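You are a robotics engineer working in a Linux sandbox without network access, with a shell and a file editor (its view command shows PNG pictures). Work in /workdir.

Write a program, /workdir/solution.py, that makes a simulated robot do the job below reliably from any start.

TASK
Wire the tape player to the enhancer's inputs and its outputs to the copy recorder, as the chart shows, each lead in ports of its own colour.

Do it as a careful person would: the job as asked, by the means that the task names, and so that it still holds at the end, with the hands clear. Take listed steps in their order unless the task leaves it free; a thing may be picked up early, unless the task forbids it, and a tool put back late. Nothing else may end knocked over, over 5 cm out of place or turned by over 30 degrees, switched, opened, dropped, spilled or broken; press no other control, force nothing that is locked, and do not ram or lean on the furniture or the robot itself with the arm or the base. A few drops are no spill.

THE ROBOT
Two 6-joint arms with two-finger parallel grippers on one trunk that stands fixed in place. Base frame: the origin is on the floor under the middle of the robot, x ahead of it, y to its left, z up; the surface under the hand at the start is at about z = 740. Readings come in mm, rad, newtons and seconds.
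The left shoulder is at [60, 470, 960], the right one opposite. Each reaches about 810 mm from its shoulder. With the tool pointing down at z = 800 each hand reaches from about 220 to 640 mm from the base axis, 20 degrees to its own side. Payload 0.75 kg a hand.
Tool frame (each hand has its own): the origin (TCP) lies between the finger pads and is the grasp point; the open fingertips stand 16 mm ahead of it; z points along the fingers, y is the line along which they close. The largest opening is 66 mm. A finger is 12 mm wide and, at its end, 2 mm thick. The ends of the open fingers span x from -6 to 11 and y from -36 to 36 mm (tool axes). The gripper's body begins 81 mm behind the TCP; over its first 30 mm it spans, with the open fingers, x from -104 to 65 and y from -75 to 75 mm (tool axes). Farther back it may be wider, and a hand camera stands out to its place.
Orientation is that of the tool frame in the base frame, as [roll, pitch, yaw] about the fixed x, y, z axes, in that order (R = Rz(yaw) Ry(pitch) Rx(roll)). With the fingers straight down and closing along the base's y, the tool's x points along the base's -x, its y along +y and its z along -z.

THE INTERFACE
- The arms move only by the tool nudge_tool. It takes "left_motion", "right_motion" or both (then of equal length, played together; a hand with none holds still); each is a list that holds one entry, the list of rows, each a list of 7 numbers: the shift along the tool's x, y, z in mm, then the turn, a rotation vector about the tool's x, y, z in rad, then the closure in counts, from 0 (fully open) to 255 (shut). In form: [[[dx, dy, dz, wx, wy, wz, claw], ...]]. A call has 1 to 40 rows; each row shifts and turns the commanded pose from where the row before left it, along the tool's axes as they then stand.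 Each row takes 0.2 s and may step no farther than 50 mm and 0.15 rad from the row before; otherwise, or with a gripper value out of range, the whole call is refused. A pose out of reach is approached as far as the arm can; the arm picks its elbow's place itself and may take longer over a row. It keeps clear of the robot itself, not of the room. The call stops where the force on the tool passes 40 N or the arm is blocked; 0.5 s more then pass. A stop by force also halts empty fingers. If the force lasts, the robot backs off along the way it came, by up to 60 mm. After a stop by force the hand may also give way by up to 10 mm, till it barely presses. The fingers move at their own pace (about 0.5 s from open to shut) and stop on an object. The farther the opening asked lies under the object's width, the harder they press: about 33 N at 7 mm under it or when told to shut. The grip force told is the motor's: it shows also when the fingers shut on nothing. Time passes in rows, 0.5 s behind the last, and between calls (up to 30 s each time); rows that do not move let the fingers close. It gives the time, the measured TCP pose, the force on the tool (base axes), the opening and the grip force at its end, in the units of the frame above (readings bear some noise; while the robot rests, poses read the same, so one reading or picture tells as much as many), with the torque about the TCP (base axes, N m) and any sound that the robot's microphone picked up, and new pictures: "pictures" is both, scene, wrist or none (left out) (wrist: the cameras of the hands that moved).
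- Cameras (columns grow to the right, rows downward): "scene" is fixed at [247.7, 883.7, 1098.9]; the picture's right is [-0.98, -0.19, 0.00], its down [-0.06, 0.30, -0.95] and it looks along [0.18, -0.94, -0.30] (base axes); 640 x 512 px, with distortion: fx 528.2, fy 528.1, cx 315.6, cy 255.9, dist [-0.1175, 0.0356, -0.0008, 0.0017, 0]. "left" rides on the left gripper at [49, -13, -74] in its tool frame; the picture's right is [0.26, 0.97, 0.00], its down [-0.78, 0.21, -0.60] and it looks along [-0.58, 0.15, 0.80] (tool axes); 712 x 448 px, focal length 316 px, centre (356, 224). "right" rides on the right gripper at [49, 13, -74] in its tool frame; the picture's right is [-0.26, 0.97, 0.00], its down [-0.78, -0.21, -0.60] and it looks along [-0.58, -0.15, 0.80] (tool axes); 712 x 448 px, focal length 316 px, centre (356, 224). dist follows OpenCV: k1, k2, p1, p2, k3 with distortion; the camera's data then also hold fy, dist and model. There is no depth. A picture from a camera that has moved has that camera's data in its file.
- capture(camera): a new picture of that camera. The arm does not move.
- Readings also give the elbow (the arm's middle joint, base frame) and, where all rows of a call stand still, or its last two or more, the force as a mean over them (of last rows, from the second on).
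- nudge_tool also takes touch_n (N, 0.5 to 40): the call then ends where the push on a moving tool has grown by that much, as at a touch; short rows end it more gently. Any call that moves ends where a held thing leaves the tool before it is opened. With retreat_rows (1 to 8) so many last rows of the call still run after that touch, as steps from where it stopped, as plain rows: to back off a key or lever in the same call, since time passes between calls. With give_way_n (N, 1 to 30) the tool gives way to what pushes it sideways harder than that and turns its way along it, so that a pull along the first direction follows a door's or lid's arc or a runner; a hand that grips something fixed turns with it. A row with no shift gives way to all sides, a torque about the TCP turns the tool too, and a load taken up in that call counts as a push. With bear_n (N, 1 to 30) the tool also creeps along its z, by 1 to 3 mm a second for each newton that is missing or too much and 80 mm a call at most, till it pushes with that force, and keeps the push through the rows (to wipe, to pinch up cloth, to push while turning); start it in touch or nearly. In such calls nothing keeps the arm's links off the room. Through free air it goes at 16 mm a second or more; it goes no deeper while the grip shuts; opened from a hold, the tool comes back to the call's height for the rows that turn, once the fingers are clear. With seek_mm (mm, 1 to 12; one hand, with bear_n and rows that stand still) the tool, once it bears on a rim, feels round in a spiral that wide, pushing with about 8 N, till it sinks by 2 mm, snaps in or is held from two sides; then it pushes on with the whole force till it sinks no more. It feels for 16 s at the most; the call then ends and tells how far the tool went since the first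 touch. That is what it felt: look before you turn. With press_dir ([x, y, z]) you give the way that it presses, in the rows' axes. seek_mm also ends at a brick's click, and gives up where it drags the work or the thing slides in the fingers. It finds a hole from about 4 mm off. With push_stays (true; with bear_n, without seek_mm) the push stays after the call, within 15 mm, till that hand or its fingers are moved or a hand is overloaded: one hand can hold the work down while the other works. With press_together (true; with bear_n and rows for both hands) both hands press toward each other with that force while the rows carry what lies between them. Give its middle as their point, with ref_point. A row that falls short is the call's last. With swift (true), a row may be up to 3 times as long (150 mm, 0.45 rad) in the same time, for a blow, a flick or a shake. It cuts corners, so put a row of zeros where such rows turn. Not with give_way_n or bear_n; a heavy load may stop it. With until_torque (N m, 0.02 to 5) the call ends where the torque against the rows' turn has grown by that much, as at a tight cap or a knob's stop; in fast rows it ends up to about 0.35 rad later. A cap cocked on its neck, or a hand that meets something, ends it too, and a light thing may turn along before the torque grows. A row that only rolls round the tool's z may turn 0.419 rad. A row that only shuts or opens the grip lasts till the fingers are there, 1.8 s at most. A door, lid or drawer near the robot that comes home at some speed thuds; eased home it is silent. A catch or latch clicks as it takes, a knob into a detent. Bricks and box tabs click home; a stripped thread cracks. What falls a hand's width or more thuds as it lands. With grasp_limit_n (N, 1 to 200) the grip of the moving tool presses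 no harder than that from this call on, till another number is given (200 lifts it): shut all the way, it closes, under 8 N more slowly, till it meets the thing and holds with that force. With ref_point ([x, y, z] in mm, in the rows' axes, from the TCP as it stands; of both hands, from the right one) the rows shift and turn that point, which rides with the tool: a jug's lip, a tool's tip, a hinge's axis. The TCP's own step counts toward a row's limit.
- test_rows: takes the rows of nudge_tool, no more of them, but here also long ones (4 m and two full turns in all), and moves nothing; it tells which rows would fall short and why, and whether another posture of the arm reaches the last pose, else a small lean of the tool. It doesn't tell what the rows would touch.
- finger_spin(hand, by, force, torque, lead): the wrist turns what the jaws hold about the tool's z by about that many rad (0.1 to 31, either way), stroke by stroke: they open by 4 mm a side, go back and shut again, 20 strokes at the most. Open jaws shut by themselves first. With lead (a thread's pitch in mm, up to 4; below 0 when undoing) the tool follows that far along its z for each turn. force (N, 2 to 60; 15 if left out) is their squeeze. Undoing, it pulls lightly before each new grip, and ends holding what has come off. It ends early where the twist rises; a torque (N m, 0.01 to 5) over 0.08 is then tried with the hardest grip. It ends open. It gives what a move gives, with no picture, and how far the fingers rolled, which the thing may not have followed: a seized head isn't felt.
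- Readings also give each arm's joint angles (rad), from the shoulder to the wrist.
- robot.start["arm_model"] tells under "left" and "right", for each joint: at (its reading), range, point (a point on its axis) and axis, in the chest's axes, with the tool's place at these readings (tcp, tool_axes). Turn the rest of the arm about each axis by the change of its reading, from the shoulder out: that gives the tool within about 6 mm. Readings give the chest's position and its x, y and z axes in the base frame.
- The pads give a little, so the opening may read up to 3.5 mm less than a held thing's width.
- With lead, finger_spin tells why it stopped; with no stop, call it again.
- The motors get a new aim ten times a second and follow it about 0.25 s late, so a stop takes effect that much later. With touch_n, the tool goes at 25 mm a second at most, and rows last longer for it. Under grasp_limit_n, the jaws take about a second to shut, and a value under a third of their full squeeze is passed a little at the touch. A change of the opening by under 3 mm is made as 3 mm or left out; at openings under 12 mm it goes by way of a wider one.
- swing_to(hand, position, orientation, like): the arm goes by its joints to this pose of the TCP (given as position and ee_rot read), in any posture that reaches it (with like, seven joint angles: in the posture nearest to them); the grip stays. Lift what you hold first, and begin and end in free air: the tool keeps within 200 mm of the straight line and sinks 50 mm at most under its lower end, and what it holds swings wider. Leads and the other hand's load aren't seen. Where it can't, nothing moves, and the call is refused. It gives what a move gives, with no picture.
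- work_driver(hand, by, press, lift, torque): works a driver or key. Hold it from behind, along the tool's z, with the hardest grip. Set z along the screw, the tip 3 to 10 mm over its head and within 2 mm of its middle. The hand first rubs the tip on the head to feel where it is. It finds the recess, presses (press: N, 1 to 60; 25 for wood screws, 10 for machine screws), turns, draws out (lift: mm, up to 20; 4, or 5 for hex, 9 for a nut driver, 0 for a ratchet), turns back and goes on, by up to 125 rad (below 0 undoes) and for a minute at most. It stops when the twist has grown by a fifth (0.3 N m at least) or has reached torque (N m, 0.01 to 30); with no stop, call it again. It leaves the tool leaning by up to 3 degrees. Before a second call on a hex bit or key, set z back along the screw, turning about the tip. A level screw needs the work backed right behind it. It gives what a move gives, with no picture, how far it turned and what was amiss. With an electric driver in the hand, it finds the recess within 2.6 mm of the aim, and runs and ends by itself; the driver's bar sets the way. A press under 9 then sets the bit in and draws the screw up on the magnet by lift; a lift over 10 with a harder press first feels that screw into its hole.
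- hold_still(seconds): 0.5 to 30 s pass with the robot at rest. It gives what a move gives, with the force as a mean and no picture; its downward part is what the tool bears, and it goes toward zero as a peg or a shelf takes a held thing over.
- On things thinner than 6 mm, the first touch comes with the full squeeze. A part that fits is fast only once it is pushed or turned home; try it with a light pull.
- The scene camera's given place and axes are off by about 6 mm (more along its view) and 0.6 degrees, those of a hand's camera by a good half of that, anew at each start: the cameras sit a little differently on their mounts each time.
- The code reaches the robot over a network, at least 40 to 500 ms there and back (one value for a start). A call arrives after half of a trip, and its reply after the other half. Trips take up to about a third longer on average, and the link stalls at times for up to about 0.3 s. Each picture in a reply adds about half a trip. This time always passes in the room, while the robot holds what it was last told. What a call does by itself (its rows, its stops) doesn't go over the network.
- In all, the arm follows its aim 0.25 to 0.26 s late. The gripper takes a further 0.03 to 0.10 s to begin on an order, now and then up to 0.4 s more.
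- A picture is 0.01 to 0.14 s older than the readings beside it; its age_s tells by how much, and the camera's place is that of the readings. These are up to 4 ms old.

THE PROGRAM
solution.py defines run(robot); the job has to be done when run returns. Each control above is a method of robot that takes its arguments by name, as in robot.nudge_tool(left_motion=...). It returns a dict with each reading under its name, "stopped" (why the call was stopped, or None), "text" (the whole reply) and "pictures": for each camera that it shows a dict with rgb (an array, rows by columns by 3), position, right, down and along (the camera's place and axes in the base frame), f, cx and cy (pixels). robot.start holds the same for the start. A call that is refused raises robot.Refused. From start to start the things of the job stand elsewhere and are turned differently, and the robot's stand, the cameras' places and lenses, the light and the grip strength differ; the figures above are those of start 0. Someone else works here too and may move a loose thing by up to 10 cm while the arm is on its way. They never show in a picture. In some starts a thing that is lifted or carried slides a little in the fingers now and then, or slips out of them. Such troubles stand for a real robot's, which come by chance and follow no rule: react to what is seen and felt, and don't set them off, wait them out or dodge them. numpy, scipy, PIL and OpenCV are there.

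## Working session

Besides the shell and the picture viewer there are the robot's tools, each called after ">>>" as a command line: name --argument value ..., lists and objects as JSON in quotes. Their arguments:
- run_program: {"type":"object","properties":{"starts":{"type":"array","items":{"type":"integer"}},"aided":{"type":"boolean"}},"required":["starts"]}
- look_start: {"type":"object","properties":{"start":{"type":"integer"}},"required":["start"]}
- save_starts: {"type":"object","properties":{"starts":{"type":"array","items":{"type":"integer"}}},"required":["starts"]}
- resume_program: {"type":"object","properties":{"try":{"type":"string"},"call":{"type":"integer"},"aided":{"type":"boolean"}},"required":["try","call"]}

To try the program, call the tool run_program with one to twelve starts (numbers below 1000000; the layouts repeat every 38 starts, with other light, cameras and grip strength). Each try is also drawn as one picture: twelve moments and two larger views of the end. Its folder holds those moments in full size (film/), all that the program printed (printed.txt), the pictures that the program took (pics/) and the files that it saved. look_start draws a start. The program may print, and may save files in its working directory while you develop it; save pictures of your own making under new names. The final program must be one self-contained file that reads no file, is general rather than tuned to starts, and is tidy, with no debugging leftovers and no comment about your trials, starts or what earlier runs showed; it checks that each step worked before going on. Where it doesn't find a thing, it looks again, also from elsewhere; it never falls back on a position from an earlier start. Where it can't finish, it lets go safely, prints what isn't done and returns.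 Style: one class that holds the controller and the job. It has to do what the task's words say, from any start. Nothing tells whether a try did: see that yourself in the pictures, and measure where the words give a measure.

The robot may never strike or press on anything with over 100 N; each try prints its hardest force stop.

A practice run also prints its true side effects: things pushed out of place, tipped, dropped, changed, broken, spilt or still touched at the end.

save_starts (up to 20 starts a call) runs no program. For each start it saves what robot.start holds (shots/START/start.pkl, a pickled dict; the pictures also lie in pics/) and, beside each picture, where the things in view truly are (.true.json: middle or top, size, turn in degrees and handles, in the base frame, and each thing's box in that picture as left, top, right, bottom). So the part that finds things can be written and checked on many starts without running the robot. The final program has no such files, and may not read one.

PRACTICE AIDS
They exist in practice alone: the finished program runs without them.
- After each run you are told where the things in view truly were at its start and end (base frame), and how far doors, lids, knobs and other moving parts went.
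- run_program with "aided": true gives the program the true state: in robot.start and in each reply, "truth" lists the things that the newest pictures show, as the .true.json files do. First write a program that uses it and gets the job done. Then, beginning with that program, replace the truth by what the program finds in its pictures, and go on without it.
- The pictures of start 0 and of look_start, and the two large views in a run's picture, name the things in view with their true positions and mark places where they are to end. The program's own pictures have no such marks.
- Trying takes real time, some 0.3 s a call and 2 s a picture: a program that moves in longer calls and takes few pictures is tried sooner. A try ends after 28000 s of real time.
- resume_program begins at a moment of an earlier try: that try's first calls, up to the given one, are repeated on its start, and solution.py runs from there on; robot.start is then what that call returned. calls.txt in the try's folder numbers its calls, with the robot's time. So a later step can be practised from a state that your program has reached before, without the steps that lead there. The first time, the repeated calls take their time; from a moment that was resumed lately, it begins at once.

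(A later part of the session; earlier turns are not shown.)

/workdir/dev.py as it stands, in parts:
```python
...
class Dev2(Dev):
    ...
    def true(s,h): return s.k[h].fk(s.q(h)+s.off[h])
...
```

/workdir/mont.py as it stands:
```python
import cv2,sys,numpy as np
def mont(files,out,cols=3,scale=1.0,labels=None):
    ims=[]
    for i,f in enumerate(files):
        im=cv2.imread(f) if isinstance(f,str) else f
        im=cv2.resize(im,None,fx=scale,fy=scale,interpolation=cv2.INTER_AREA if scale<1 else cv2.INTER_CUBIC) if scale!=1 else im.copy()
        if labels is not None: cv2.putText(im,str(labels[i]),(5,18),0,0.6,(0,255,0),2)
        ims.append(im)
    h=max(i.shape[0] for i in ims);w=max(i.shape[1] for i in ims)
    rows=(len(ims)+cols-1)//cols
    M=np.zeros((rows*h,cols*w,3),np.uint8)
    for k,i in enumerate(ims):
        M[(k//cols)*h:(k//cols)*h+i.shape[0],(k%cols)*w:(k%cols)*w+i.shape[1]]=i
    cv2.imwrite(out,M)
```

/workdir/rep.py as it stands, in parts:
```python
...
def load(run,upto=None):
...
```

```bash
cd /workdir; sed -n 860,1311p job.py
```

```text
    def inspect(self, hand, held):
        """Measures in a picture how the plug sits in the fingers; None if it is not there."""
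        view = self.look(hand)
        offset, turned = self.mount(hand)
        across = np.cross(held['axis'], [0, 1, 0])
        middle, axis, contrast = fit_plug(
            view, held['colour'], (held['middle'] - offset) @ turned, held['axis'] @ turned,
            np.array([3 * held['axis'], 2 * across, [0, 1.5, 0]]) @ turned, np.array([0.14 * across, [0, 0.03, 0]]) @ turned)
        log('  inspect', len(self.views), offset + turned @ middle, np.degrees(np.arcsin(turned @ axis))[1:], round(float(contrast), 2), self.state[hand + '_grip_width'])
        if contrast < 0.48 or self.state[hand + '_grip_width'] < 7:
            return None
        squared = np.array([1, 0.25, 1])
        return dict(held, middle=(offset + turned @ middle) * squared, axis=unit(turned @ axis * squared))

    def find_hole(self, view, port):
        """Where a close picture shows the hole of a port; None if it is hidden."""
        origin, axes = self.camera(view)
        steps = np.arange(-7, 7.1, 0.2)
        places = port['place'] + np.stack(np.meshgrid(steps, steps), -1).reshape(-1, 2) @ basis(port['axis'])[:, :2].T
        ring = direction(np.linspace(0, 2 * np.pi, 12, endpoint=False)) @ basis(port['axis'])[:, :2].T
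        local = (places[:, None] + np.vstack([0.9 * ring, 3.2 * ring]) - origin) @ axes
        red = sample(cv2.GaussianBlur(view['rgb'][..., 0].astype(np.float32), (0, 0), 0.8),
                     local[..., :2] / local[..., 2:] * view['focal'] + view['centre'])
        depth = (red[:, 12:].min(1) - red[:, :12].max(1)) / (red[:, 12:].mean(1) + 10)
        if depth.max() < 0.25:
            return None
        return places[depth > 0.8 * depth.max()].mean(0)

    def find_plug(self, hand, plug):
        """Finds a plug again in a picture from close by; None if it is not there."""
        chart = self.chart([self.look_down(hand, plug['place'], np.degrees(plug['heading']))])
        near = [other for other in find_plugs(chart, 0.72) if other['colour'] == plug['colour']
                and np.linalg.norm(other['place'] - plug['place']) < 15 and np.cos(other['heading'] - plug['heading']) > 0.8]
        log(' near', len(self.views), [(p['place'] - plug['place'], round(np.degrees(p['heading'] - plug['heading'])), round(float(p['score']), 2), round(float(crowding(chart, p)), 3)) for p in near])
        return near[0] if near else None

    def find_cable(self, hand, piece):
        """Finds a piece of cable again from two sides; None unless both pictures show it lying on the table."""
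        steps, offsets = np.arange(-12, 13), []
        for swerve in (-60, 60):
            chart = self.chart([self.look_down(hand, piece['place'], np.degrees(piece['heading']) + swerve)])
            tint = around(chart, piece, patch(range(-6, 7, 2), steps))[:, COLOURS.index(piece['colour'])]
            ridge = np.convolve(tint.reshape(-1, len(steps)).mean(0), np.ones(3) / 3, 'same') - np.abs(steps) / 100
            log(' near cable', len(self.views), steps[ridge.argmax()], ridge.max())
            offsets.append(steps[ridge.argmax()])
            if ridge.max() < 0.45 or np.ptp(offsets) > 4:
                return None
        return dict(piece, place=piece['place'] + np.mean(offsets) * np.r_[direction(piece['heading'] + np.pi / 2), 0])

    def pick(self, hand, thing, lean, roll):
        """Takes a plug or a piece of cable from the table, and tells how it should sit in the fingers."""
        thing = (self.find_cable if thing['behind'] else self.find_plug)(hand, thing)
        if thing is None:
            return None
        place, axes, held = self.grasp_pose(thing, lean, roll)
        low, over, high, top = postures = [self.solve(hand, place + rise * UP, axes) for rise in (-3, 18, 38, 60)]
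        if any(q is None for q in postures):
            return None
        self.claw[hand] = AJAR
        if not (self.travel(hand, top) and self.settle(hand, over, high, 1.2, held['middle'], UP)):
            return None
        sink = (low - over) / 21
        self.play(hand, self.aim[hand] + np.outer([0.4, 0.7, 0.9, 1], sink * (forward(hand, self.joints(hand))[0][2] - place[2] + 3)))
        miss = forward(hand, self.joints(hand))[0] - place
        before = self.state[hand + '_contact_force']
        self.play(hand, [self.aim[hand] - sink * np.clip(miss[2] + 3, 0, 7)])
        log('  down', miss, before, forward(hand, self.joints(hand))[0] - place, self.state[hand + '_contact_force'])
        width = self.set_claw(hand, SHUT)
        log('  shut', forward(hand, self.joints(hand))[0] - place, self.state[hand + '_contact_force'], 'width', width)
        if not (0.7 < width < 6 if thing['behind'] else 8.5 < width < 13):
            self.set_claw(hand, AJAR)
        self.source = over, top
        self.glide(hand, [top], 20)
        return held if self.claw[hand] == SHUT else None

    def hoist(self, hand, held):
        """Lifts the plug high over its own cable, so that leads lying across that slide off."""
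        place, axes = forward(hand, self.joints(hand))
        self.travel(hand, self.shift_to(hand, self.joints(hand), place + 110 * UP - 50 * axes @ held['axis']), held, 20)

    def push(self, hand, held, port, swivel):
        """Brings the pin to the hole and pushes along its axis, harder step by step; tells whether it snapped in."""
        def posture(depth):
            return self.solve(hand, *self.seat_pose(held, port, swivel, -depth))

        def reached():
            place, axes = forward(hand, self.joints(hand))
            return (place + axes @ tip - port['place']) @ basis(port['axis'])

        tip = held['middle'] + TIP * held['axis']
        away, near, home = (posture(depth) for depth in (-24, -4, 14))
        if away is None or near is None or home is None or not self.settle(hand, near, away, 0.7, tip, port['axis']):
            return False
        start, step = self.aim[hand], (home - near) / 18
        places, axes = forward(hand, near + np.vstack([np.zeros(6), 1e-5 * np.eye(6)]))
        tips = places + axes @ tip
        newton = (tips[1:] - tips[0]) @ port['axis'] / 1e-5 / STIFFNESS
        self.play(hand, start + np.outer([2, 4, 6, 8], step))
        depth, entered, self.snapped = 4, False, False
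        for forces in ((2, 4, 7, 10, 13, 16, 19, 22, 25), (11, 16, 22, 28), (11, 16, 22, 28)):
            trail = [reached()]
            for force in forces:
                depth = np.clip(reached()[2] + 2, depth, 13)
                going = self.play(hand, np.linspace(self.aim[hand], start + (depth + 4) * step + force * newton, 4)[1:])
                entered |= force == 10 and reached()[2] > 7.5
                trail.append(round(reached()[2], 1))
                if self.snapped or not going or force >= 7 and reached()[2] < np.interp(force, (7, 13, 25), (3, 6.5, 8.5)):
                    break
            log('  push', trail, reached(), force, self.state[hand + '_contact_force'], extra(self.state))
            self.play(hand, np.linspace(self.aim[hand], start + (min(reached()[2], 14) + 4) * step, 4)[1:])
            if self.snapped or not entered:
                break
            self.set_claw(hand, AJAR)
            if self.set_claw(hand, SHUT) < 7:
                break
        if not self.snapped:
            self.play(hand, np.linspace(self.aim[hand], start + away - near, 5)[1:])
        return self.snapped

    def present(self, hand, held, port):
        """Holds the plug before its port and looks at both; tells how the plug sits, the hand's swivel and the hole."""
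        for gap in (20, 45):
            plan = held and self.plan_seating(hand, held, port, self.joints(hand))
            log(' seating', plan)
            if not plan:
                return None, None, None
            self.travel(hand, self.solve(hand, *self.seat_pose(held, port, plan[1], gap)), held, 25)
            held = self.inspect(hand, held)
            hole = self.find_hole(self.views[-1], port)
            log('  hole', None if hole is None else (hole - port['place']) @ basis(port['axis']))
            if hole is not None:
                break
        return held, plan[1], hole

    def insert(self, hand, held, port):
        """Carries the plug to its port, pushes it home and lets go."""
        held = self.inspect(hand, held)
        for attempt, miss in enumerate(np.r_[np.zeros((2, 2)), 1.7 * direction(np.radians([90, 270, 0, 180]))]):
            held, swivel, hole = self.present(hand, held, port)
            if held is None or hole is None and attempt:
                return False
            place = (port['place'] if hole is None else hole) + basis(port['axis'])[:, :2] @ miss
            if self.push(hand, held, dict(port, place=place), swivel):
                port['filled'] = True
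                self.set_claw(hand, AJAR)
                place, axes = forward(hand, self.joints(hand))
                self.glide(hand, [self.shift_to(hand, self.joints(hand), place - back * axes[:, 2] + rise * UP)
                                  for back, rise in ((35, 0), (70, 15))], 20)
                return True
        return False

    def hemmed_in(self, places):
        """How deep places lie in the strips before the devices, where cables will come to hang."""
        depths = []
        player, enhancer, recorder = self.devices()
        for row, width, depth in ((player, 110, 100), (player, 150, 45), (enhancer, 180, 105), (recorder, 150, 45), (recorder, 110, 100)):
            middle, axes = row_frame(row)
            local = (places[..., :2] - middle[:2]) @ axes[:2, :2]
            depths.append(np.minimum(local[..., 0] + depth, width - np.abs(local[..., 1])))
        return np.max(depths, 0)

    def spots(self, chart, plug, plugs):
        """Ways to lay a plug down within its cable's reach and clear of the other plugs, each with how it will come to rest."""
        port, side = plug['port'], HANDS[plug['port']['hand']]
        deck, anchor = self.rows[0 if side > 0 else 3][1]['place'], self.anchor(port)
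        tints = chart[..., :3].max(2)
        cv2.circle(tints, np.int32(plug['place'][:2] - CHART_CORNER)[::-1].tolist(), 20, 0, -1)
        bare = cv2.distanceTransform(np.uint8((tints < 0.3) & (chart[..., 4] > 0)), cv2.DIST_L2, 3)
        places = patch(np.arange(max(255, deck[0] - 235), deck[0] - 60, 15), deck[1] + side * np.arange(-320, 171, 15))
        costs = (np.linalg.norm(places - plug['place'][:2], axis=1) / 60 - np.minimum(on_chart(bare, places), 35) / 8
                 + np.maximum(self.hemmed_in(places) + 25, 0) / 8)
        outward = places - (plug['cable'][:40][-1] if anchor is None else anchor[:2] - [60, 0])
        if anchor is not None:
            span = np.linalg.norm(places - anchor[:2], axis=1)
            costs += np.maximum(span - 0.85 * CABLE, 0) + np.maximum(0.67 * CABLE - span, 0) / 60
        courses = places[:, None] - unit(outward)[:, None] * np.arange(-20, 181, 20)[:, None]
        for other in plugs:
            if other['colour'] != plug['colour']:
                gaps = np.linalg.norm(courses[:, :, None] - tail(other, 230)[::10], axis=3).min((1, 2))
                costs += (4 if other['port']['turn'] < port['turn'] else 1) * ramp(-gaps, -45, -15)
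        natural = np.radians(90 * side * (-1 if port['axis'][2] else 1))
        choices = []
        for heading in natural + np.radians(range(-90, 91, 30)):
            bends = (np.arctan2(outward[:, 1], outward[:, 0]) - heading + np.pi) % (2 * np.pi) - np.pi
            turning = abs(heading - natural) - np.cos(heading - plug['heading'])
            choices += [(cost + turning + abs(bend) / 2, *place, heading, heading + bend / 2)
                        for cost, place, bend in zip(costs, places, bends)]
        choices.sort()
        return [(dict(colour=plug['colour'], place=np.array([x, y, LYING]), heading=rest, behind=0), heading)
                for cost, x, y, heading, rest in choices if cost < choices[0][0] + 9]

    def release(self, hand, low, high, held=None):
        """Lowers what the hand holds onto the table, lets go and rises."""
        self.travel(hand, high, held, 25)
        self.glide(hand, [low], 12)
        self.set_claw(hand, AJAR)
        self.glide(hand, [high], 20)

    def put_down(self, step, held, chart, plugs):
        """Lays a plug down on the first of the spots from which it can be taken straight to its port."""
        hand, thing, plug = (step[key] for key in ('hand', 'thing', 'plug'))
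        options = []
        for spot, heading in self.spots(chart, plug, plugs):
            swerve = heading - plug['heading']
            place, axes, _ = self.grasp_pose(dict(thing, place=spot['place'] + turn(2, swerve) @ (thing['place'] - plug['place']),
                                                  heading=thing['heading'] + swerve), step['lean'], 0)
            poses = [(place + rise * UP, axes) for rise in (5, 50)]
            if self.ease(hand, poses, 29):
                easy = any(grasp['rating'] > 8 for either in HANDS for grasp in self.grasps(either, spot, (37,), (0,)))
                plan = self.plan_direct(spot, plug['port']) if easy else None
                options.append(dict(rating=plan['rating'] - abs(plan['roll']) if plan else 0, spot=spot, poses=poses, heading=heading))
                if options[-1]['rating'] > 14 or sum(option['rating'] > 0 for option in options) > 30:
                    break
        if not options:
            return self.release(hand, *self.source, held)
        best = next(option for option in options if option['rating'] > best_of(options)['rating'] - 1)
        log(' spot', best['rating'], best['spot']['place'], round(np.degrees(best['heading'])), round(np.degrees(best['spot']['heading'])), len(options))
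        self.laid.append(best['spot']['place'])
        return self.release(hand, *(self.solve(hand, *pose) for pose in best['poses']), held)

    def relocate(self, device, views):
        """Moves the ports of a device that has been shifted to where the pictures show their discs."""
        discs = self.cluster([dict(s, place=s['origin'] + s['ray'] * (PORT_HEIGHT - s['origin'][2]) / s['ray'][2])
                              for s in self.sightings(views)], 4)
        others = [port for port in self.ports if not any(port is own for own in device)]
        pairs = [(port['place'], disc['place']) for port, disc in product(device, discs)
                 if port['colour'] == disc['colour'] and np.linalg.norm(port['place'] - disc['place']) < 130
                 and all(np.linalg.norm(other['place'] - disc['place']) > 30 for other in others)]
        if not pairs:
            return
        old, new = np.moveaxis(pairs, 1, 0)
        alike = np.linalg.norm((new - old)[:, None] - (new - old), axis=2) < 18
        chosen = alike[np.argmax(alike.sum(1) - np.linalg.norm(new - old, axis=1) / 200)]
        old, new = old[chosen], new[chosen]
        log('  relocate', new - old)
        if np.abs(new - old).max() > 3:
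            arms = old - old.mean(0), new - new.mean(0)
            angle = np.arctan2(np.cross(*arms)[:, 2].sum(), np.sum(arms[0] * arms[1]) + 1)
            for port in device:
                port['place'] = new.mean(0) + turn(2, angle) @ (port['place'] - old.mean(0))
            self.orient_ports()

    def shows_hole(self, view, port):
        hole = self.find_hole(view, port)
        return hole is not None and np.linalg.norm(hole - port['place']) < 3

    def check_row(self, row, thorough):
        """Looks whether a row of ports is still in its place, and whether any that was filled shows its hole."""
        hand, views = row[0]['hand'], []
        for heading in (-15, 25, -55):
            tries = (self.look_at(hand, row[1]['place'], distance, HANDS[hand] * heading, 25, 0.5) for distance in (220, 270, 320))
            views += islice(filter(None, tries), 1)
            if not thorough and any(self.shows_hole(view, port) for view, port in product(views, row)):
                break
        else:
            self.relocate(next(device for device in self.devices() if any(port is row[0] for port in device)), views)
        log('  check', len(self.views), len(views), [(int(port['filled']), int(any(self.shows_hole(view, port) for view in views))) for port in row])
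        for port in row:
            port['filled'] = port['filled'] and not any(self.shows_hole(view, port) for view in views)

    def misses(self, thing):
        """How often nothing could be taken from where a plug or a piece of cable seems to lie."""
        return sum(np.linalg.norm((thing['place'] - place)[:2]) < 8 for place in self.missed)

    def loose_plugs(self, hand, chart):
        """The plugs lying before the devices, each with the course of its cable and how far that lies to this hand's side."""
        ahead, divide, _ = self.on_table(hand, 0, 0)
        plugs = [plug for plug in find_plugs(chart) if plug['place'][0] < ahead + 40 and self.misses(plug) < 3]
        for plug in plugs:
            cable = plug['cable'] = trace(chart, plug)
            onward = unit(cable[-1] - plug['place'][:2])
            middle = cable[36] if len(cable) > 36 else cable[-1] + 3.5 * (36 - len(cable)) * onward
            plug['side'] = HANDS[hand] * (middle[1] - divide)
            plug['outer'] = HANDS[hand] * (plug['place'][1] - middle[1]) > 0
        plugs = [plug for plug in plugs if len(plug['cable']) > 3]
        log('plugs', len(self.views), ' '.join('%s(%d,%d,%d;%d,%d;%.2f)' % (p['colour'][0], *p['place'][:2], np.degrees(p['heading']), len(p['cable']), p['side'], crowding(chart, p)) for p in plugs))
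        return plugs

    def allot(self, hand, plugs):
        """The plugs of the leads that belong on this hand's side, each with its open port."""
        allotted = []
        for colour in COLOURS:
            ports = [port for port in self.ports if port['colour'] == colour and not port['filled']]
            alone = all(port['hand'] == hand for port in ports) and not self.unchecked
            ports = sorted((port for port in ports if port['hand'] == hand), key=lambda port: port['turn'])
            anchor = self.anchor(dict(hand=hand, colour=colour))
            own = sorted((plug for plug in plugs if plug['colour'] == colour and (alone or plug['side'] > -20)
                          and (anchor is None or np.linalg.norm(plug['place'] - anchor) < CABLE + 60)),
                         key=lambda plug: (self.misses(plug) > 1, -plug['side']))[:len(ports)]
            own.sort(key=lambda plug: -HANDS[hand] * plug['place'][1])
            if len(own) == 1 < len(ports) and not own[0]['outer']:
                ports = ports[1:]
            allotted += [dict(plug, port=port) for plug, port in zip(own, ports)]
        return allotted

    def find_leads(self, hand):
        """A chart of this hand's side and its loose plugs with their ports; looks closer as long as some are missing."""
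        wanted = sum(not port['filled'] for port in self.ports if port['hand'] == hand)
        chart = self.chart(self.sweep(hand))
        plugs = self.allot(hand, self.loose_plugs(hand, chart))
        places = [self.on_table(hand, *place) for place in product((95, 235), (-110, 40, 190, 340, 490))]
        square = patch(range(-60, 61, 10), range(-90, 91, 10))
        while places and sum(self.misses(plug) < 2 for plug in plugs) < wanted:
            places.sort(key=lambda place: -np.sqrt(on_chart(chart, place[:2] + square)[:, 5]).mean())
            chart = self.chart([self.look_down(hand, places.pop(), -45 * HANDS[hand], 250)], chart)
            plugs = self.allot(hand, self.loose_plugs(hand, chart))
        return chart, plugs

    def plan_lift(self, chart, things, port):
        """The best way for either hand to take one of some plugs or pieces of cable, just to lay it elsewhere."""
        plans = []
        for hand, thing in product(HANDS, things):
            cost = thing['cost'] + 60 * crowding(chart, thing) + 5 * self.misses(thing) + 1.5 * (hand != port['hand'])
            upright, leans, rolls = (0, (0, -15, 15), (0, -10, 10)) if thing['behind'] else (15, range(-20, 41, 10), range(-28, 29, 7))
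            plans += [dict(grasp, rating=grasp['rating'] - cost - abs(grasp['lean'] - upright) / 30)
                      for grasp in self.grasps(hand, thing, leans, rolls)]
        return best_of(plans)

    def plan_shift(self, chart, plug):
        """The best way to take a plug, or else the cable close behind it."""
        things, cable = [dict(plug, cost=0)], plug['cable']
        for step in range(3, min(len(cable) - 2, 26), 2):
            toward = cable[step - 2] - cable[step + 2]
            if self.hemmed_in(cable[step]) < 60:
                things.append(dict(colour=plug['colour'], place=np.r_[cable[step], TABLE + 2], behind=23 + 5 * step,
                                   heading=np.arctan2(toward[1], toward[0]), cost=4.6 + step / 8))
        return self.plan_lift(chart, things, plug['port'])

    def next_step(self, chart, plugs, due):
        """The best thing to do next: clear a plug out of the way, seat one, or lay one so that it can be seated."""
        for plug in plugs:
            plug['due'] = any(plug['port'] is port for port in due)
            plug['hemmed'] = self.hemmed_in(plug['place']) > 0 and all(np.linalg.norm(plug['place'] - place) > 30 for place in self.laid)
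        blocks = [(upper, lower) for upper, lower in product(plugs, plugs)
                  if lower['due'] and upper['port']['shifts'] < 2 and lies_on(chart, upper, lower)]
        if blocks:
            log('blocks', [(a['colour'], a['place'], b['colour'], b['place']) for a, b in blocks])
        steps = []
        for plug in plugs:
            port, plan, crowded = plug['port'], None, crowding(chart, plug)
            last = not (plug['hemmed'] and sum(other['hemmed'] for other in plugs) > 1)
            if plug['due'] and last and (crowded < 0.03 or port['shifts'] > 2) and self.misses(plug) < 2:
                plan = self.plan_direct(plug, port)
            if plan and plan['rating'] > 10 - port['shifts']:
                plan['rating'] -= 60 * crowded
            elif plug['due'] or plug['hemmed'] or any(plug is upper for upper, _ in blocks):
                plan = self.plan_shift(chart, plug)
            if plan:
                bonus = 30 * plug['hemmed'] - 20 * any(plug is lower for _, lower in blocks) - 12 * port['tries']
                steps.append(dict(plan, rating=plan['rating'] + bonus, plug=plug))
        return best_of(steps)

    def take_step(self, step, chart, plugs):
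        """Picks a plug up, and seats it or lays it down again."""
        hand, thing, port = step['hand'], step['thing'], step['plug']['port']
        log('plan', hand, port['colour'], 'enh' if port['axis'][2] else 'deck', step['plug']['place'], round(step['rating'], 1), 'behind', thing['behind'], step['lean'], step['roll'], 'direct' if step['direct'] else 'shift')
        port['tries'] += 1 if step['direct'] else 0.4
        port['shifts'] += not step['direct']
        held = self.pick(hand, thing, step['lean'], step['roll'])
        if held is None:
            self.missed.append(thing['place'])
            return
        if step['direct'] or not (thing['behind'] or step['plug']['hemmed']):
            self.hoist(hand, held)
        if not (step['direct'] and self.insert(hand, held, port)) and self.state[hand + '_grip_width'] > 0.7:
            self.put_down(step, held, chart, plugs)

    def draw_out(self, chart, port):
        """Pulls a lead whose plug cannot be found or taken toward the open table, by the farthest part of its cable."""
        side, anchor = HANDS[port['hand']], self.anchor(port)
        middle = self.rows[0 if side > 0 else 3][1]['place'] * [1, 1, 0] + [-170, -100 * side, TABLE + 2]
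        pieces = [dict(piece, cost=-np.linalg.norm(piece['place'] - (middle if anchor is None else anchor)) / 25)
                  for piece in find_pieces(chart, port['colour']) if self.hemmed_in(piece['place']) < 60
                  and side * (piece['place'] - self.on_table(port['hand'], 0, 0))[1] > 0]
        plan = self.plan_lift(chart, pieces, port)
        port['tries'] += 1 if plan else 4
        if plan is None:
            log('no plan')
            return
        hand, piece = plan['hand'], plan['thing']
        log('draw', hand, port['colour'], piece['place'], round(np.degrees(piece['heading'])), plan['lean'], plan['roll'], len(pieces))
        held = self.pick(hand, piece, plan['lean'], plan['roll'])
        if held is None:
            self.missed.append(piece['place'])
            return
        for length in range(100, 0, -20):
            goal = piece['place'] + length * unit(middle - piece['place'])
            if anchor is not None:
                goal = anchor + unit(goal - anchor) * min(np.linalg.norm(goal - anchor), np.linalg.norm(piece['place'] - anchor) + 20)
            place, axes, _ = self.grasp_pose(dict(piece, place=np.r_[goal[:2], TABLE + 2]), plan['lean'], 0)
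            poses = [(place + rise * UP, axes) for rise in (5, 50)]
            if self.ease(hand, poses, 29):
                return self.release(hand, *(self.solve(hand, *pose) for pose in poses), held)
        self.release(hand, *self.source, held)

    def due(self, hand):
        """The open ports on a hand's side whose turn it is."""
        ports = [port for port in self.ports if port['hand'] == hand and not port['filled'] and port['tries'] < 6]
        return [port for port in ports if port['turn'] == min(other['turn'] for other in ports)]

    def wire(self, hand):
        """Fills the ports on this hand's side, looking them and the leads over anew before each step."""
        deck, enhancer = self.rows[:2] if hand == 'left' else self.rows[:1:-1]
        self.missed = []
        for port in deck + enhancer:
            port.update(tries=0, shifts=0)
        for _ in range(26):
            if hand in self.unchecked or not self.due(hand):
                self.unchecked.discard(hand)
                self.check_row(deck, True)
                self.check_row(enhancer, True)
            else:
                self.check_row(enhancer if self.due(hand)[0]['turn'] else deck, False)
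            due = self.due(hand)
            if not due:
                return
            chart, plugs = self.find_leads(hand)
            step = self.next_step(chart, plugs, due)
            if step:
                self.take_step(step, chart, plugs)
            else:
                self.draw_out(chart, min(due, key=lambda port: port['tries']))

    def run(self):
        """Does the job, clears the hands and tells what is not done."""
        try:
            if self.survey_ports():
                log('surveyed', len(self.views), self.ports[1]['place'], self.ports[5]['place'], self.ports[10]['place'], np.abs(self.fit[:, :2]).mean())
                for hand in 2 * list(HANDS):
                    if hand in self.unchecked or not all(port['filled'] for port in self.ports if port['hand'] == hand):
                        self.wire(hand)
        except self.robot.Refused as refusal:
            print('The robot refused an order:', refusal)
        if self.working and self.claw[self.working] == SHUT:
            self.release(self.working, *self.source)
        self.park()
        log('filled', [int(port['filled']) for port in self.ports])
        if not self.ports:
            print('Not done: the ports were not found, and no lead is plugged in.')
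        for name, row in zip(ROWS, self.rows):
            for port in row:
                if not port['filled']:
                    print(f"Not done: the {port['colour']} port of {name} is empty.")


def log(*a):
    print(*a)


def extra(r):
    return [l for l in r['text'].split('\n') if not l.startswith(('t:', 'left', 'right', 'chest', 'stops'))]
```

```bash
cd /workdir; cat harness.py exp.py; cat sm.sh q.sh p.sh; cat t3.py t4.py t7.py; cat e_shake.py
```

```text
class Spy:
    def __init__(s, robot):
        s.rb = robot; s.start = robot.start; s.Refused = robot.Refused; s.log = []; s.job = None
    def __getattr__(s, name):
        def call(**kw):
            r = getattr(s.rb, name)(**kw)
            s.log.append(dict(name=name, kw=kw, r=r))
            return r
        return call
    def save(s):
        import pickle
        pickle.dump((s.start, s.log), open('log.pkl', 'wb'))


def restore(robot, run):
    import pickle, sys
    sys.stdout = open('out.txt', 'w', buffering=1)
    np.set_printoptions(precision=1, suppress=True, linewidth=200, legacy='1.25')
    s, L = pickle.load(open('/workdir/runs/' + run + '/log.pkl', 'rb'))
    spy = Spy(robot); now = spy.start; spy.start = s
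    j = Job(spy)
    j.error, j.rows = pickle.load(open('/workdir/runs/' + run + '/cal.pkl', 'rb')); j.ports = sum(j.rows, [])
    for l in L[:53]:
        r = l['r']
        if 'left_joint angles' in r: j.state = r
        for h, p in r['pictures'].items(): j.keep(h, p)
    j.state = robot.hold_still(seconds=0.5)
    for h in HANDS:
        w = j.state[h + '_grip_width']; j.claw[h] = 0 if w > 50 else AJAR if w > 20 else SHUT
        j.swing(h, j.aim_for(h, j.joints(h)))
    return j, spy

def run(robot):
    import sys,pickle,copy
    sys.stdout=open('out.txt','w',buffering=1)
    np.set_printoptions(precision=1,suppress=True,linewidth=200,legacy='1.25')
    spy=Spy(robot); j=Job(spy)
    global log
    log=lambda *a: print(len(spy.log),*a)
    try:
        j.run()
    except Exception:
        import traceback; traceback.print_exc(file=sys.stdout)
    finally:
        spy.save()
        pickle.dump((j.error,[[{k:v for k,v in p.items() if k!='seen'} for p in r] for r in j.rows]),open('cal.pkl','wb'))
#!/bin/bash
for d in runs/$1_*; do f=$d/out.txt; echo "$(basename $d) $(grep filled $f | cut -d' ' -f3- | tr -d ' ,') direct $(grep -c 'direct$' $f) shift $(grep -c 'behind 0 .*shift$' $f) cable $(grep ' plan ' $f | grep -vc 'behind 0') pushes $(grep -c ' push ' $f) snaps $(grep -c 'heard: snap' $f) noplan $(grep -c 'no plan' $f) $(grep -c Traceback $f) $(grep ' ! ' $f | cut -c1-70 | tr -s ' ' | tr '\n' ' ')"; done
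#!/bin/bash
./p.sh $1 ${2:-0} ${3:-9999} "plan|spot|draw|!|push|seating None" 250 | sed -E 's/[0-9]+ push .*\] ([0-9]+) \[.*\] (\[.*\])$/push \1 \2/; s/behind 0 //; s/\[.heard: snap.\]/SNAP/; s/\[\]//; s/[0-9]+ spot/spot/; s/\.[0-9]+//g' | cut -c1-100 | paste -sd' ' | sed -E 's/ ([0-9]+ (plan|draw|no plan))/\n\1/g; s/ plan / /g; s/ +/ /g' | cut -c1-170
#!/bin/bash
# run from to pattern
grep -v "settle" runs/$1/out.txt | awk -v a=$2 -v b=$3 '$1>=a && $1<=b' | grep -E "${4:-.}" | sed -E 's/array//g; s/ 746\.5//g; s/ +/ /g; s/(\.[0-9]{2})[0-9]+/\1/g' | cut -c1-${5:-170}
from mom import *
job.log=lambda *a:print('     ',*a)
run=sys.argv[1]; lo,hi=int(sys.argv[2]),int(sys.argv[3])
for j,hand,a,b,l in moments(run):
    n=int(l.split()[0])
    if not lo<=n<=hi: continue
    print(l)
    t=time.time(); ch=j.chart(j.views[a-int(sys.argv[4]):b]); P=j.allot(hand,j.loose_plugs(hand,ch)); t1=time.time()
    st=j.next_step(ch,P,j.due(hand)); t2=time.time()
    if st:
        print('   ->',st['hand'],st['plug']['colour'],st['plug']['place'],round(st['rating'],1),st['direct'],st['thing']['behind'],st['lean'],st['roll'])
        j.release=lambda *a:None; j.source=(0,0)
        if not st['direct']: j.put_down(st,st['held'],ch,P)
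    else:
        j.pick=lambda *a:{}; j.release=lambda h,lo,hi,held:print('   release',forward(h,lo)[0]); j.source=(0,0)
        j.draw_out(ch,j.due(hand)[0])
    print('   time',round(t1-t,1),round(t2-t1,1),round(time.time()-t2,1))
from mom import *
job.log=lambda *a:None
run=sys.argv[1]; N=[int(a) for a in sys.argv[2].split(',')]; ims=[]
for j,hand,a,b,l in moments(run):
    n=int(l.split()[0])
    if n not in N: continue
    ch=j.chart(j.views[a-int(sys.argv[3]):b]); P=j.allot(hand,j.loose_plugs(hand,ch))
    for u in P:
        for v in P:
            if u['colour']!=v['colour']:
                o,d=tail(u,400),tail(v,400); G=np.linalg.norm(d[:,None]-o,axis=2); g=G.min(1)
                if 0: print(n,u['colour'],v['colour'],np.unravel_index(G.argmin(),G.shape),on_chart(ch,d[g<g.min()+1.5]).mean(0)[:4],lies_on(ch,u,v))
    y0=int(599-(j.rows[1][1]["place"][0]-120)-20); im=draw(j,ch,P,tr=False).copy()
    for p in j.ports:
        q=np.int32(p['place'][:2]-CHART_CORNER); cv2.circle(im,(1399-int(q[1]),599-int(q[0])),8,{'red':(0,0,255),'yellow':(0,220,255),'white':(255,255,255)}[p['colour']],-1 if p['filled'] else 1)
    cv2.putText(im,str(n),(250 if hand=='left' else 600,y0+30),0,0.7,(0,255,0),1)
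    ims.append(im[y0:y0+360,150:850] if hand=="left" else im[y0:y0+360,550:1250])
mont(ims,'v/a.png',2)
from cov2 import *
import job
for run in sys.argv[1:]:
    j=Lite('runs/'+run); j.orient_ports()
    for p in j.ports: p['filled']=not p['axis'][2] and p['hand']=='left'
    print(run,[np.round(p['place'][:2]).tolist() for p in (j.ports[1],j.ports[3],j.ports[5],j.ports[8],j.ports[10])])
    for k in (3,4,5):
        port=j.ports[k]
        for hand in HANDS:
            out=[]
            for lean in (22,27,32,37,42,47,52):
                held=j.grasp_pose(dict(colour='red',place=np.array([0,0,LYING]),heading=0),lean,0)[2]; ok=[]
                for sw in range(-90,91,5):
                    poses=[j.seat_pose(held,port,sw,g) for g in (-13,30)]
                    r=j.ease(hand,poses,20)
                    if r: ok.append((sw,r[0]))
                out.append(f"{lean}:{ok[0][0]}..{ok[-1][0]}({max(o[1] for o in ok):.1f})" if ok else f"{lean}:-")
            print(' ',port['colour'],hand,' '.join(out))
        port['filled']=True

def run(robot):
    j, spy = restore(robot, '024_start40')
    global log
    log=lambda *a: print(len(spy.log),*a)
    j.orient_ports()
    for i,p in enumerate(j.ports): p['filled']=i not in (6,7,8); p['tries']=0
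    hand='right'
    try:
        held=j.grasp_pose(dict(colour='white',place=np.array([314,15.6,LYING]),heading=np.radians(94)),42,0)[2]
        spy.capture(camera='scene')
        q = j.joints(hand)
        place, axes = forward(hand, q)
        goal = j.shift_to(hand, q, place + 95 * UP - 50 * axes @ held['axis'])
        log(place, forward(hand,goal)[0], forward(hand,goal)[1]@held['axis'])
        j.travel(hand, goal, held, 20)
        spy.capture(camera='scene')
        j.insert(hand, held, j.ports[8])
        spy.capture(camera='scene')
        j.loose_plugs(hand, j.sweep(hand), 0)
    except Exception:
        import traceback, sys; traceback.print_exc(file=sys.stdout)
    spy.save()
```

```bash
cd /workdir; cat mom.py cov2.py pt.py t5.py vw.py; ls runs | tail -30; cat t8.py | head -40
```

```text
from pt import *
import re,job
def moments(run):
    """yields (job, hand, views, line) at each plan of a logged run"""
    j=loadc('runs/'+run); j.orient_ports()
    for p in j.ports: p.update(filled=False,tries=0,shifts=0)
    first=None; cur=None
    for l in open(f'runs/{run}/out.txt'):
        w=l.split()
        if len(w)<2: continue
        if w[1]=='plugs':
            last=int(w[2])
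            if first is None: first=last
        if w[1] in('plan','draw') or w[1]=='no':
            if w[1]=='plan':
                side='left' if not all(p['filled'] for p in j.ports[:6]) and j.views[first-1]['hand']=='left' else 'right'
                side=j.views[first-1]['hand']
                cur=next(p for p in j.ports if p['hand']==side and p['colour']==w[3] and bool(p['axis'][2])==(w[4]=='enh'))
            yield j,j.views[first-1]['hand'],first,last,l.strip()
            first=None
        if 'push' in l and 'snap' in l: cur['filled']=True
if __name__=='__main__':
    job.log=lambda *a:None
    from multiprocessing import Pool
    def work(run):
        out=[]; seen=set()
        for j,hand,a,b,l in moments(run):
            ch=j.chart(j.views[a-3:b]); P=j.allot(hand,j.loose_plugs(hand,ch))
            for u,v in itertools.combinations(P,2):
              for u,v in ((u,v),(v,u)):
                if u['colour']==v['colour']: continue
                o,d=tail(u,200),tail(v,160); g=np.linalg.norm(d[:,None]-o,axis=2).min(1)
                if g.min()<2:
                    c=d[g.argmin()]; key=(frozenset([u['colour'],v['colour']]),*(c//12))
                    if key in seen: break
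                    seen.add(key)
                    r=lies_on(ch,u,v); t=on_chart(ch,d[g<g.min()+1.5]).mean(0)
                    # best picture
                    best=None
                    for vw in j.views[a-3:b]:
                        org,ax=j.camera(vw); loc=(np.r_[c,743]-org)@ax; px=loc[:2]/loc[2]*vw['focal']+vw['centre']
                        if 20<px[0]<690 and 20<px[1]<330 and (best is None or np.linalg.norm(loc)<best[0]): best=np.linalg.norm(loc),px,vw
                    if best is None: break
                    im=cv2.resize(cv2.getRectSubPix(gam(best[2]['rgb']),(40,40),tuple(best[1])),(120,120),interpolation=cv2.INTER_CUBIC)
                    top=u if r else v
                    cv2.putText(im,f"{top['colour'][0]} {abs(t[COLOURS.index(u['colour'])]-t[COLOURS.index(v['colour'])]):.2f}",(2,12),0,0.45,(0,255,0),1)
                    out.append(im); break
        return out
    import itertools
    R=[r.split('/')[1] for r in sorted(glob.glob('runs/026*'))]
    with Pool(4) as p: O=sum(p.map(work,R),[])
    print(len(O)); O+= [O[0]*0]*(-len(O)%10)
    cv2.imwrite('v/a.png',np.vstack([np.hstack(O[i:i+10]) for i in range(0,len(O),10)])[:960])
from rep import *
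import itertools,time
class Lite(Job):
    def __init__(s,run):
        st,L=pickle.load(open(run+'/log.pkl','rb')); del L
        class Rb: start=st
        Job.__init__(s,Rb); s.error,s.rows=pickle.load(open(run+'/cal.pkl','rb')); s.ports=sum(s.rows,[]); s.views=[]
        for i,p in enumerate(s.ports): p['filled']=True
    def travel(s,hand,q): s.q=q
    def look(s,hand): return dict(hand=hand,reading=s.q-s.error[hand][:6],opening=66,focal=316,centre=np.array([356,224]))
    def sharp(s,view,P):
        origin,axes=s.camera(view); offset,turned=s.mount(view['hand'])
        free=np.ones((112,178),np.uint8); free[:2]=free[-2:]=0; free[:,:2]=free[:,-2:]=0
        for side in (-1,1):
            local=(finger_corners(side,66).reshape(-1,3)-offset)@turned
            cv2.fillConvexPoly(free,cv2.convexHull(np.int32((local[:,:2]/np.maximum(local[:,2:],5)*316+[356,224])/4)),0)
        free=cv2.erode(free,np.ones((7,7),np.uint8))
        local=(P-origin)@axes; px=np.int32((local[:,:2]/np.maximum(local[:,2:],1)*316+[356,224])/4)
        seen=free[np.clip(px[:,1],0,111),np.clip(px[:,0],0,177)]>0
        for k in np.linspace(0.02,0.5,14):
            Q=P+k*(origin-P)
            for m,ax,h in s.obstacles()[:8]: seen&=~np.all(np.abs((Q-m)@ax)<h,1)
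        return seen*(origin[2]-LYING)/np.linalg.norm(local,axis=1)**2
    def region(s,hand):
        side=HANDS[hand]; deck=s.rows[0 if side>0 else 3][1]['place']; y0=s.on_table(hand,0,0)[1]
        P=np.array([(x,y0+side*a,LYING) for x in np.arange(deck[0]-275,deck[0]+60,15) for a in range(-110,541,15)])
        ok=np.ones(len(P),bool)
        for m,ax,h in s.obstacles()[:8]: ok&=~np.all(np.abs((P-m)@ax)[:,:2]<h[:2]+10,1)
        return P[ok&((P[:,0]<deck[0]+10)|(np.abs(P[:,1]-y0)<150))]
if __name__=='__main__':
    J=[Lite('runs/'+r) for r in ('024_start40','024_start43','024_start48','024_start50','026_start58','026_start59','026_start55','026_start49')]
    C=list(itertools.product((110,160,210,250),(-30,40,110,220,330,400),(15,-15,-45,-70,-90,-110),(-30,-20,-10,0,10),(330,370),(0.1,)))+[(150,40,-90,-5,370,0.1),(115,220,-90,-15,370,0.1),(185,400,-90,-20,370,0.1)]
    S=[];t=time.time()
    R={(k,h):j.region(h) for k,j in enumerate(J) for h in HANDS}
    for j in J:
        ob=j.obstacles(); j.obstacles=lambda ob=ob:ob
    for before,across,heading,lean,dist,above in C:
        row=[]
        for k,j in enumerate(J):
            for h,side in HANDS.items():
                v=j.look_at(h,j.on_table(h,before,side*0+across),dist,side*heading,lean,above)
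                row.append(j.sharp(v,R[k,h]) if v else np.zeros(len(R[k,h])))
        S.append(np.concatenate(row).astype(np.float16))
    pickle.dump((C,np.array(S)),open('v/cov.pkl','wb')); print(time.time()-t)
from rep import *
import time
def draw(j,ch,plugs,truth=(),tr=True):
    im=ch[...,0:1]*[0,0,255]+ch[...,1:2]*[0,220,255]+ch[...,2:3]*[255,255,255]+ch[...,4:5]*50*(1-ch[...,3:4])+(1-ch[...,4:5])*[60,0,0]
    im=np.clip(im,0,255).astype('uint8').copy()
    P=lambda p:tuple(np.int32(np.round((np.array(p)[:2]-CHART_CORNER)[::-1])).tolist())
    for p in plugs:
        cv2.arrowedLine(im,P(p['place']),P(p['place'][:2]+35*direction(p['heading'])),(0,255,0),1)
        if tr:
            t=trace(ch,p)
            for a in t[::2]: cv2.circle(im,P(a),1,(255,120,0),-1)
            cv2.circle(im,P(t[-1]),5,(255,0,255),1)
    return im[::-1,::-1]
def cmp(plugs,truth):
    T=[t for t in truth if 'plug' in t['name']]; out=[]
    for p in plugs:
        c=p['place'][:2]+2*direction(p['heading'])
        d=[np.linalg.norm(c-t['centre'][:2]) if t['name'].startswith(p['colour']) else 999 for t in T]
        t=T[int(np.argmin(d))]; out.append(f"{p['colour'][0]} {p['shape']:.2f}/{p['tail']:.2f} "+(f"{min(d):.1f} {(np.degrees(p['heading'])-t['yaw']+90)%180-90:.0f}" if min(d)<15 else str(c.round())))
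    return ' | '.join(out)
if __name__=='__main__':
    ims=[]
    for run in sorted(glob.glob('runs/014*')):
        j=loadc(run); V=[v for h in HANDS for v in [v for v in j.views if v['hand']==h][-3:]]
        t=time.time(); ch=j.chart(V); t1=time.time(); plugs=find_plugs(ch); print(run,len(plugs),round(t1-t,1),round(time.time()-t1,1),cmp(plugs,j.truth))
        ims.append(draw(j,ch,plugs)[130:,100:-100])
    mont(ims,'v/a.png',1)
import pickle,sys,numpy as np
np.set_printoptions(precision=2,suppress=True,linewidth=200)
s,L=pickle.load(open(f'runs/{sys.argv[1]}/log.pkl','rb')); h=sys.argv[4]
for i in range(int(sys.argv[2]),int(sys.argv[3])):
    l=L[i]; r=l['r']
    if h+'_position' not in r: print(i+1,l['name']); continue
    print(i+1,l['name'],len(l['kw'].get(h+'_motion',[[]])[0]),np.round(r[h+'_position']),np.array(r[h+'_joint angles']),np.round(r[h+'_contact_force']),r[h+'_grip_width'],[x[:150] for x in r['text'].split('\n') if not x.startswith(('t:','left','right','chest','stops','taken'))])
print(np.array(s['arm_model'][h]['range']).T)
import sys,glob,cv2,numpy as np
from mont import mont
run=sys.argv[1]; F=sorted(glob.glob(f'runs/{run}/pics/*.png'),key=lambda f:int(f.split('/')[-1].split('_')[0]))
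import pickle
s,L=pickle.load(open(f'runs/{run}/log.pkl','rb'))
V=[s['pictures'][h]['rgb'] for h in ('left','right')]+[p['rgb'] for l in L for h,p in l['r']['pictures'].items() if h!='scene']
ids=[int(a) for a in sys.argv[2].split(',')]
mont([(255*(V[i-1][...,::-1]/255.)**.7).astype('uint8') for i in ids],'v/a.png',int(sys.argv[3]) if len(sys.argv)>3 else 3,float(sys.argv[4]) if len(sys.argv)>4 else 0.85,ids)
024_start45
024_start46
024_start48
024_start50
024_start54
025_start40
026_start49
026_start52
026_start53
026_start55
026_start56
026_start57
026_start58
026_start59
026_start60
026_start77
026_start78
026_start88
027_start49
027_start52
027_start58
027_start60
027_start61
027_start62
027_start63
027_start64
027_start65
027_start66
027_start67
027_start68
import re,glob,numpy as np,collections
C=collections.defaultdict(list)
for f in sorted(glob.glob('runs/02[4-9]*/out.txt')):
    seq=''; row=[]
    for l in open(f):
        w=l.split()
        if len(w)<2: continue
        if w[1]=='plan': kind=w[4]; hand=w[2]; k=0; new=False
        if w[1]=='hole': new=True
        if w[1]=='push':
            k+=new; new=False
            if 'snap' in l:
                C[kind,hand].append(k)
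                if kind=='enh': row.append(hand[0]+str(k))
    print(f[5:8]+f[14:16],''.join(row),end=' | ')
print()
for k,v in C.items(): print(k,sorted(collections.Counter(v).items()))
```

View /workdir/start0/pics/000_scene.png

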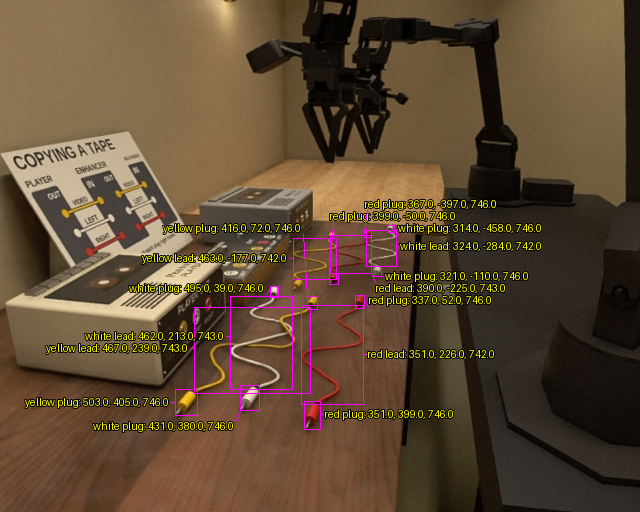

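```bash
cd /workdir; cat t9.py; echo ------; cat t10.py; echo -----; cat rep.py; ls shots | tr '\n' ' '; python3 -c "
import pickle,numpy as np
s=pickle.load(open('shots/0/start.pkl','rb')); print(np.array(s['arm_model']['left']['range']).T)
import json; T=json.load(open(__import__('glob').glob('shots/0/pics/*scene.true.json')[0])); print(json.dumps(T)[:1500])"
```

```text
from rep import *
for run,call,hand,filled in (('027_start52',493,'right',[11]),('027_start62',145,'left',[]),('027_start62',170,'left',[]),('027_start62',192,'left',[])):
    j=loadc('runs/'+run); j.orient_ports()
    for i,p in enumerate(j.ports): p['filled']=i in filled
    j.state=j.L[call-1]['r']; q=j.joints(hand); place,axes=forward(hand,q); S=hand_shape(HANDS[hand],29); P=place+S@axes.T
    print(run,q,place)
    for k,(m,ax,h) in enumerate(j.obstacles()):
        b=np.abs((P-m)@ax)-h; d=np.linalg.norm(np.maximum(b,0),axis=1)+np.minimum(b.max(1),0)
        if d.min()<25: print('  box',k,round(d.min(),1),S[d.argmin()],P[d.argmin()])
    for p in j.ports:
        if p['filled']: print('  plug in tool',[(p['place']-t*p['axis']-place)@axes for t in (0,26,36)])
    print('  min x',P[P[:,0].argmin()],S[P[:,0].argmin()])
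------
from rep import *
ims=[]
for run,n in (('027_start62',0),('027_start65',0),('027_start61',0),('027_start67',0)):
    s,L=pickle.load(open('runs/'+run+'/log.pkl','rb'))
    j=load('runs/'+run,66); j.error,j.rows=pickle.load(open('runs/'+run+'/cal.pkl','rb')); j.ports=sum(j.rows,[])
    print(run,j.ports[1]['place'],j.ports[10]['place'])
    V=[v for v in j.views if v['hand']=='left'][-3:-1]+[v for v in j.views if v['hand']=='right'][-3:-1]
    row=[]
    for v in V:
        o,ax=j.camera(v); side=HANDS[v['hand']]; y0=o[1]-side*60
        G=np.dstack([np.indices((140,280)).transpose(1,2,0)+[120,y0-140],np.full((140,280),833)])
        loc=(G-o)@ax; im=gam(sample(v['rgb'],loc[...,:2]/loc[...,2:]*v['focal']+v['centre']),0.5).copy()
        im[60,::6]=(0,255,0); im[80,::6]=(0,0,255); im=im[::-1].copy(); cv2.putText(im,str(np.int32(o)),(2,12),0,0.4,(255,255,0),1)
        row.append(im)
    ims.append(np.hstack(row))
cv2.imwrite('v/a.png',np.vstack(ims))
-----
import pickle,glob,sys,importlib
from job import *
from mont import mont
np.set_printoptions(precision=2,suppress=True,linewidth=200)
def load(run,upto=None):
    s,L=pickle.load(open(run+'/log.pkl','rb'))
    class Rb: start=s
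    j=Job(Rb); truth={}
    def tr(r):
        for t in r.get('truth',[]): truth[(t['name'],*np.round(np.array(t['centre'])/1))]=t
    tr(s)
    for i,l in enumerate(L[:upto]):
        r=l['r']; tr(r)
        if 'left_joint angles' in r: j.state=r
        for h,p in r['pictures'].items():
            if h!='scene': v=j.keep(h,p); v['truth']=r.get('truth',[]); v['call']=i
    j.truth=list(truth.values()); j.L=L
    return j
def gam(rgb,g=0.7): return (255*(np.clip(rgb[...,::-1],0,255)/255.)**g).astype('uint8')
def loadc(run):
    j=load(run); j.error,j.rows=pickle.load(open(run+'/cal.pkl','rb')); j.ports=sum(j.rows,[]); return j
def loadc(run):
    j=load(run); j.error,j.rows=pickle.load(open(run+'/cal.pkl','rb')); j.ports=sum(j.rows,[]); return j
0 1 10 11 12 13 14 15 16 17 18 19 2 20 21 22 23 24 25 26 27 28 29 3 30 31 32 33 34 35 36 37 4 5 6 7 8 9 [[-3.05433 -1.81514  0.       0.03491 -3.05433 -1.8326  -3.05433]
 [ 3.05433  1.22173  0.       3.10669  3.05433  2.19911  3.05433]]
{"time_s": 0.0, "things": [{"name": "red lead", "centre": [351.0, 226.0, 742.0], "corners": [[338.0, 75.0, 746.0], [338.0, 75.0, 746.0], [350.0, 376.0, 746.0], [350.0, 376.0, 746.0]], "top_z": 746.0, "box": [301, 305, 363, 404]}, {"name": "red plug", "centre": [351.0, 399.0, 746.0], "size": [13.0, 13.0, 50.0], "yaw": 165.0, "tilt": 90, "foot_top_z": [740.0, 753.0], "box": [304, 401, 320, 429]}, {"name": "red plug", "centre": [337.0, 52.0, 746.0], "size": [13.0, 13.0, 50.0], "yaw": 166.0, "tilt": 90, "foot_top_z": [740.0, 753.0], "box": [355, 295, 364, 308]}, {"name": "yellow lead", "centre": [467.0, 239.0, 743.0], "corners": [[417.0, 95.0, 746.0], [417.0, 95.0, 746.0], [502.0, 382.0, 746.0], [502.0, 382.0, 746.0]], "top_z": 746.0, "box": [194, 307, 310, 393]}, {"name": "yellow plug", "centre": [503.0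, 405.0, 746.0], "size": [13.0, 13.0, 50.0], "yaw": 169.0, "tilt": 90, "foot_top_z": [740.0, 753.0], "box": [175, 389, 197, 415]}, {"name": "yellow plug", "centre": [416.0, 72.0, 746.0], "size": [13.0, 13.0, 50.0], "yaw": 177.0, "tilt": 90, "foot_top_z": [739.0, 754.0], "box": [307, 296, 317, 309]}, {"name": "white lead", "centre": [462.0, 213.0, 743.0], "corners": [[429.0, 357.0, 746.0], [490.0, 62.0, 746.0], [490.0, 62.0, 746.0], [429.0, 357.0, 746.0]], "top_z": 747.0, "box": [230, 296, 292, 389]}, {"name": "white plug", "centre": [431.0, 380.0, 746.0], "size": [13.0, 13.0, 50.0], "yaw": -1.0, "tilt": 90, "foot_top_z": [740.0, 753.0], "box": [240, 385, 259, 410]}, {"name": "whit
```

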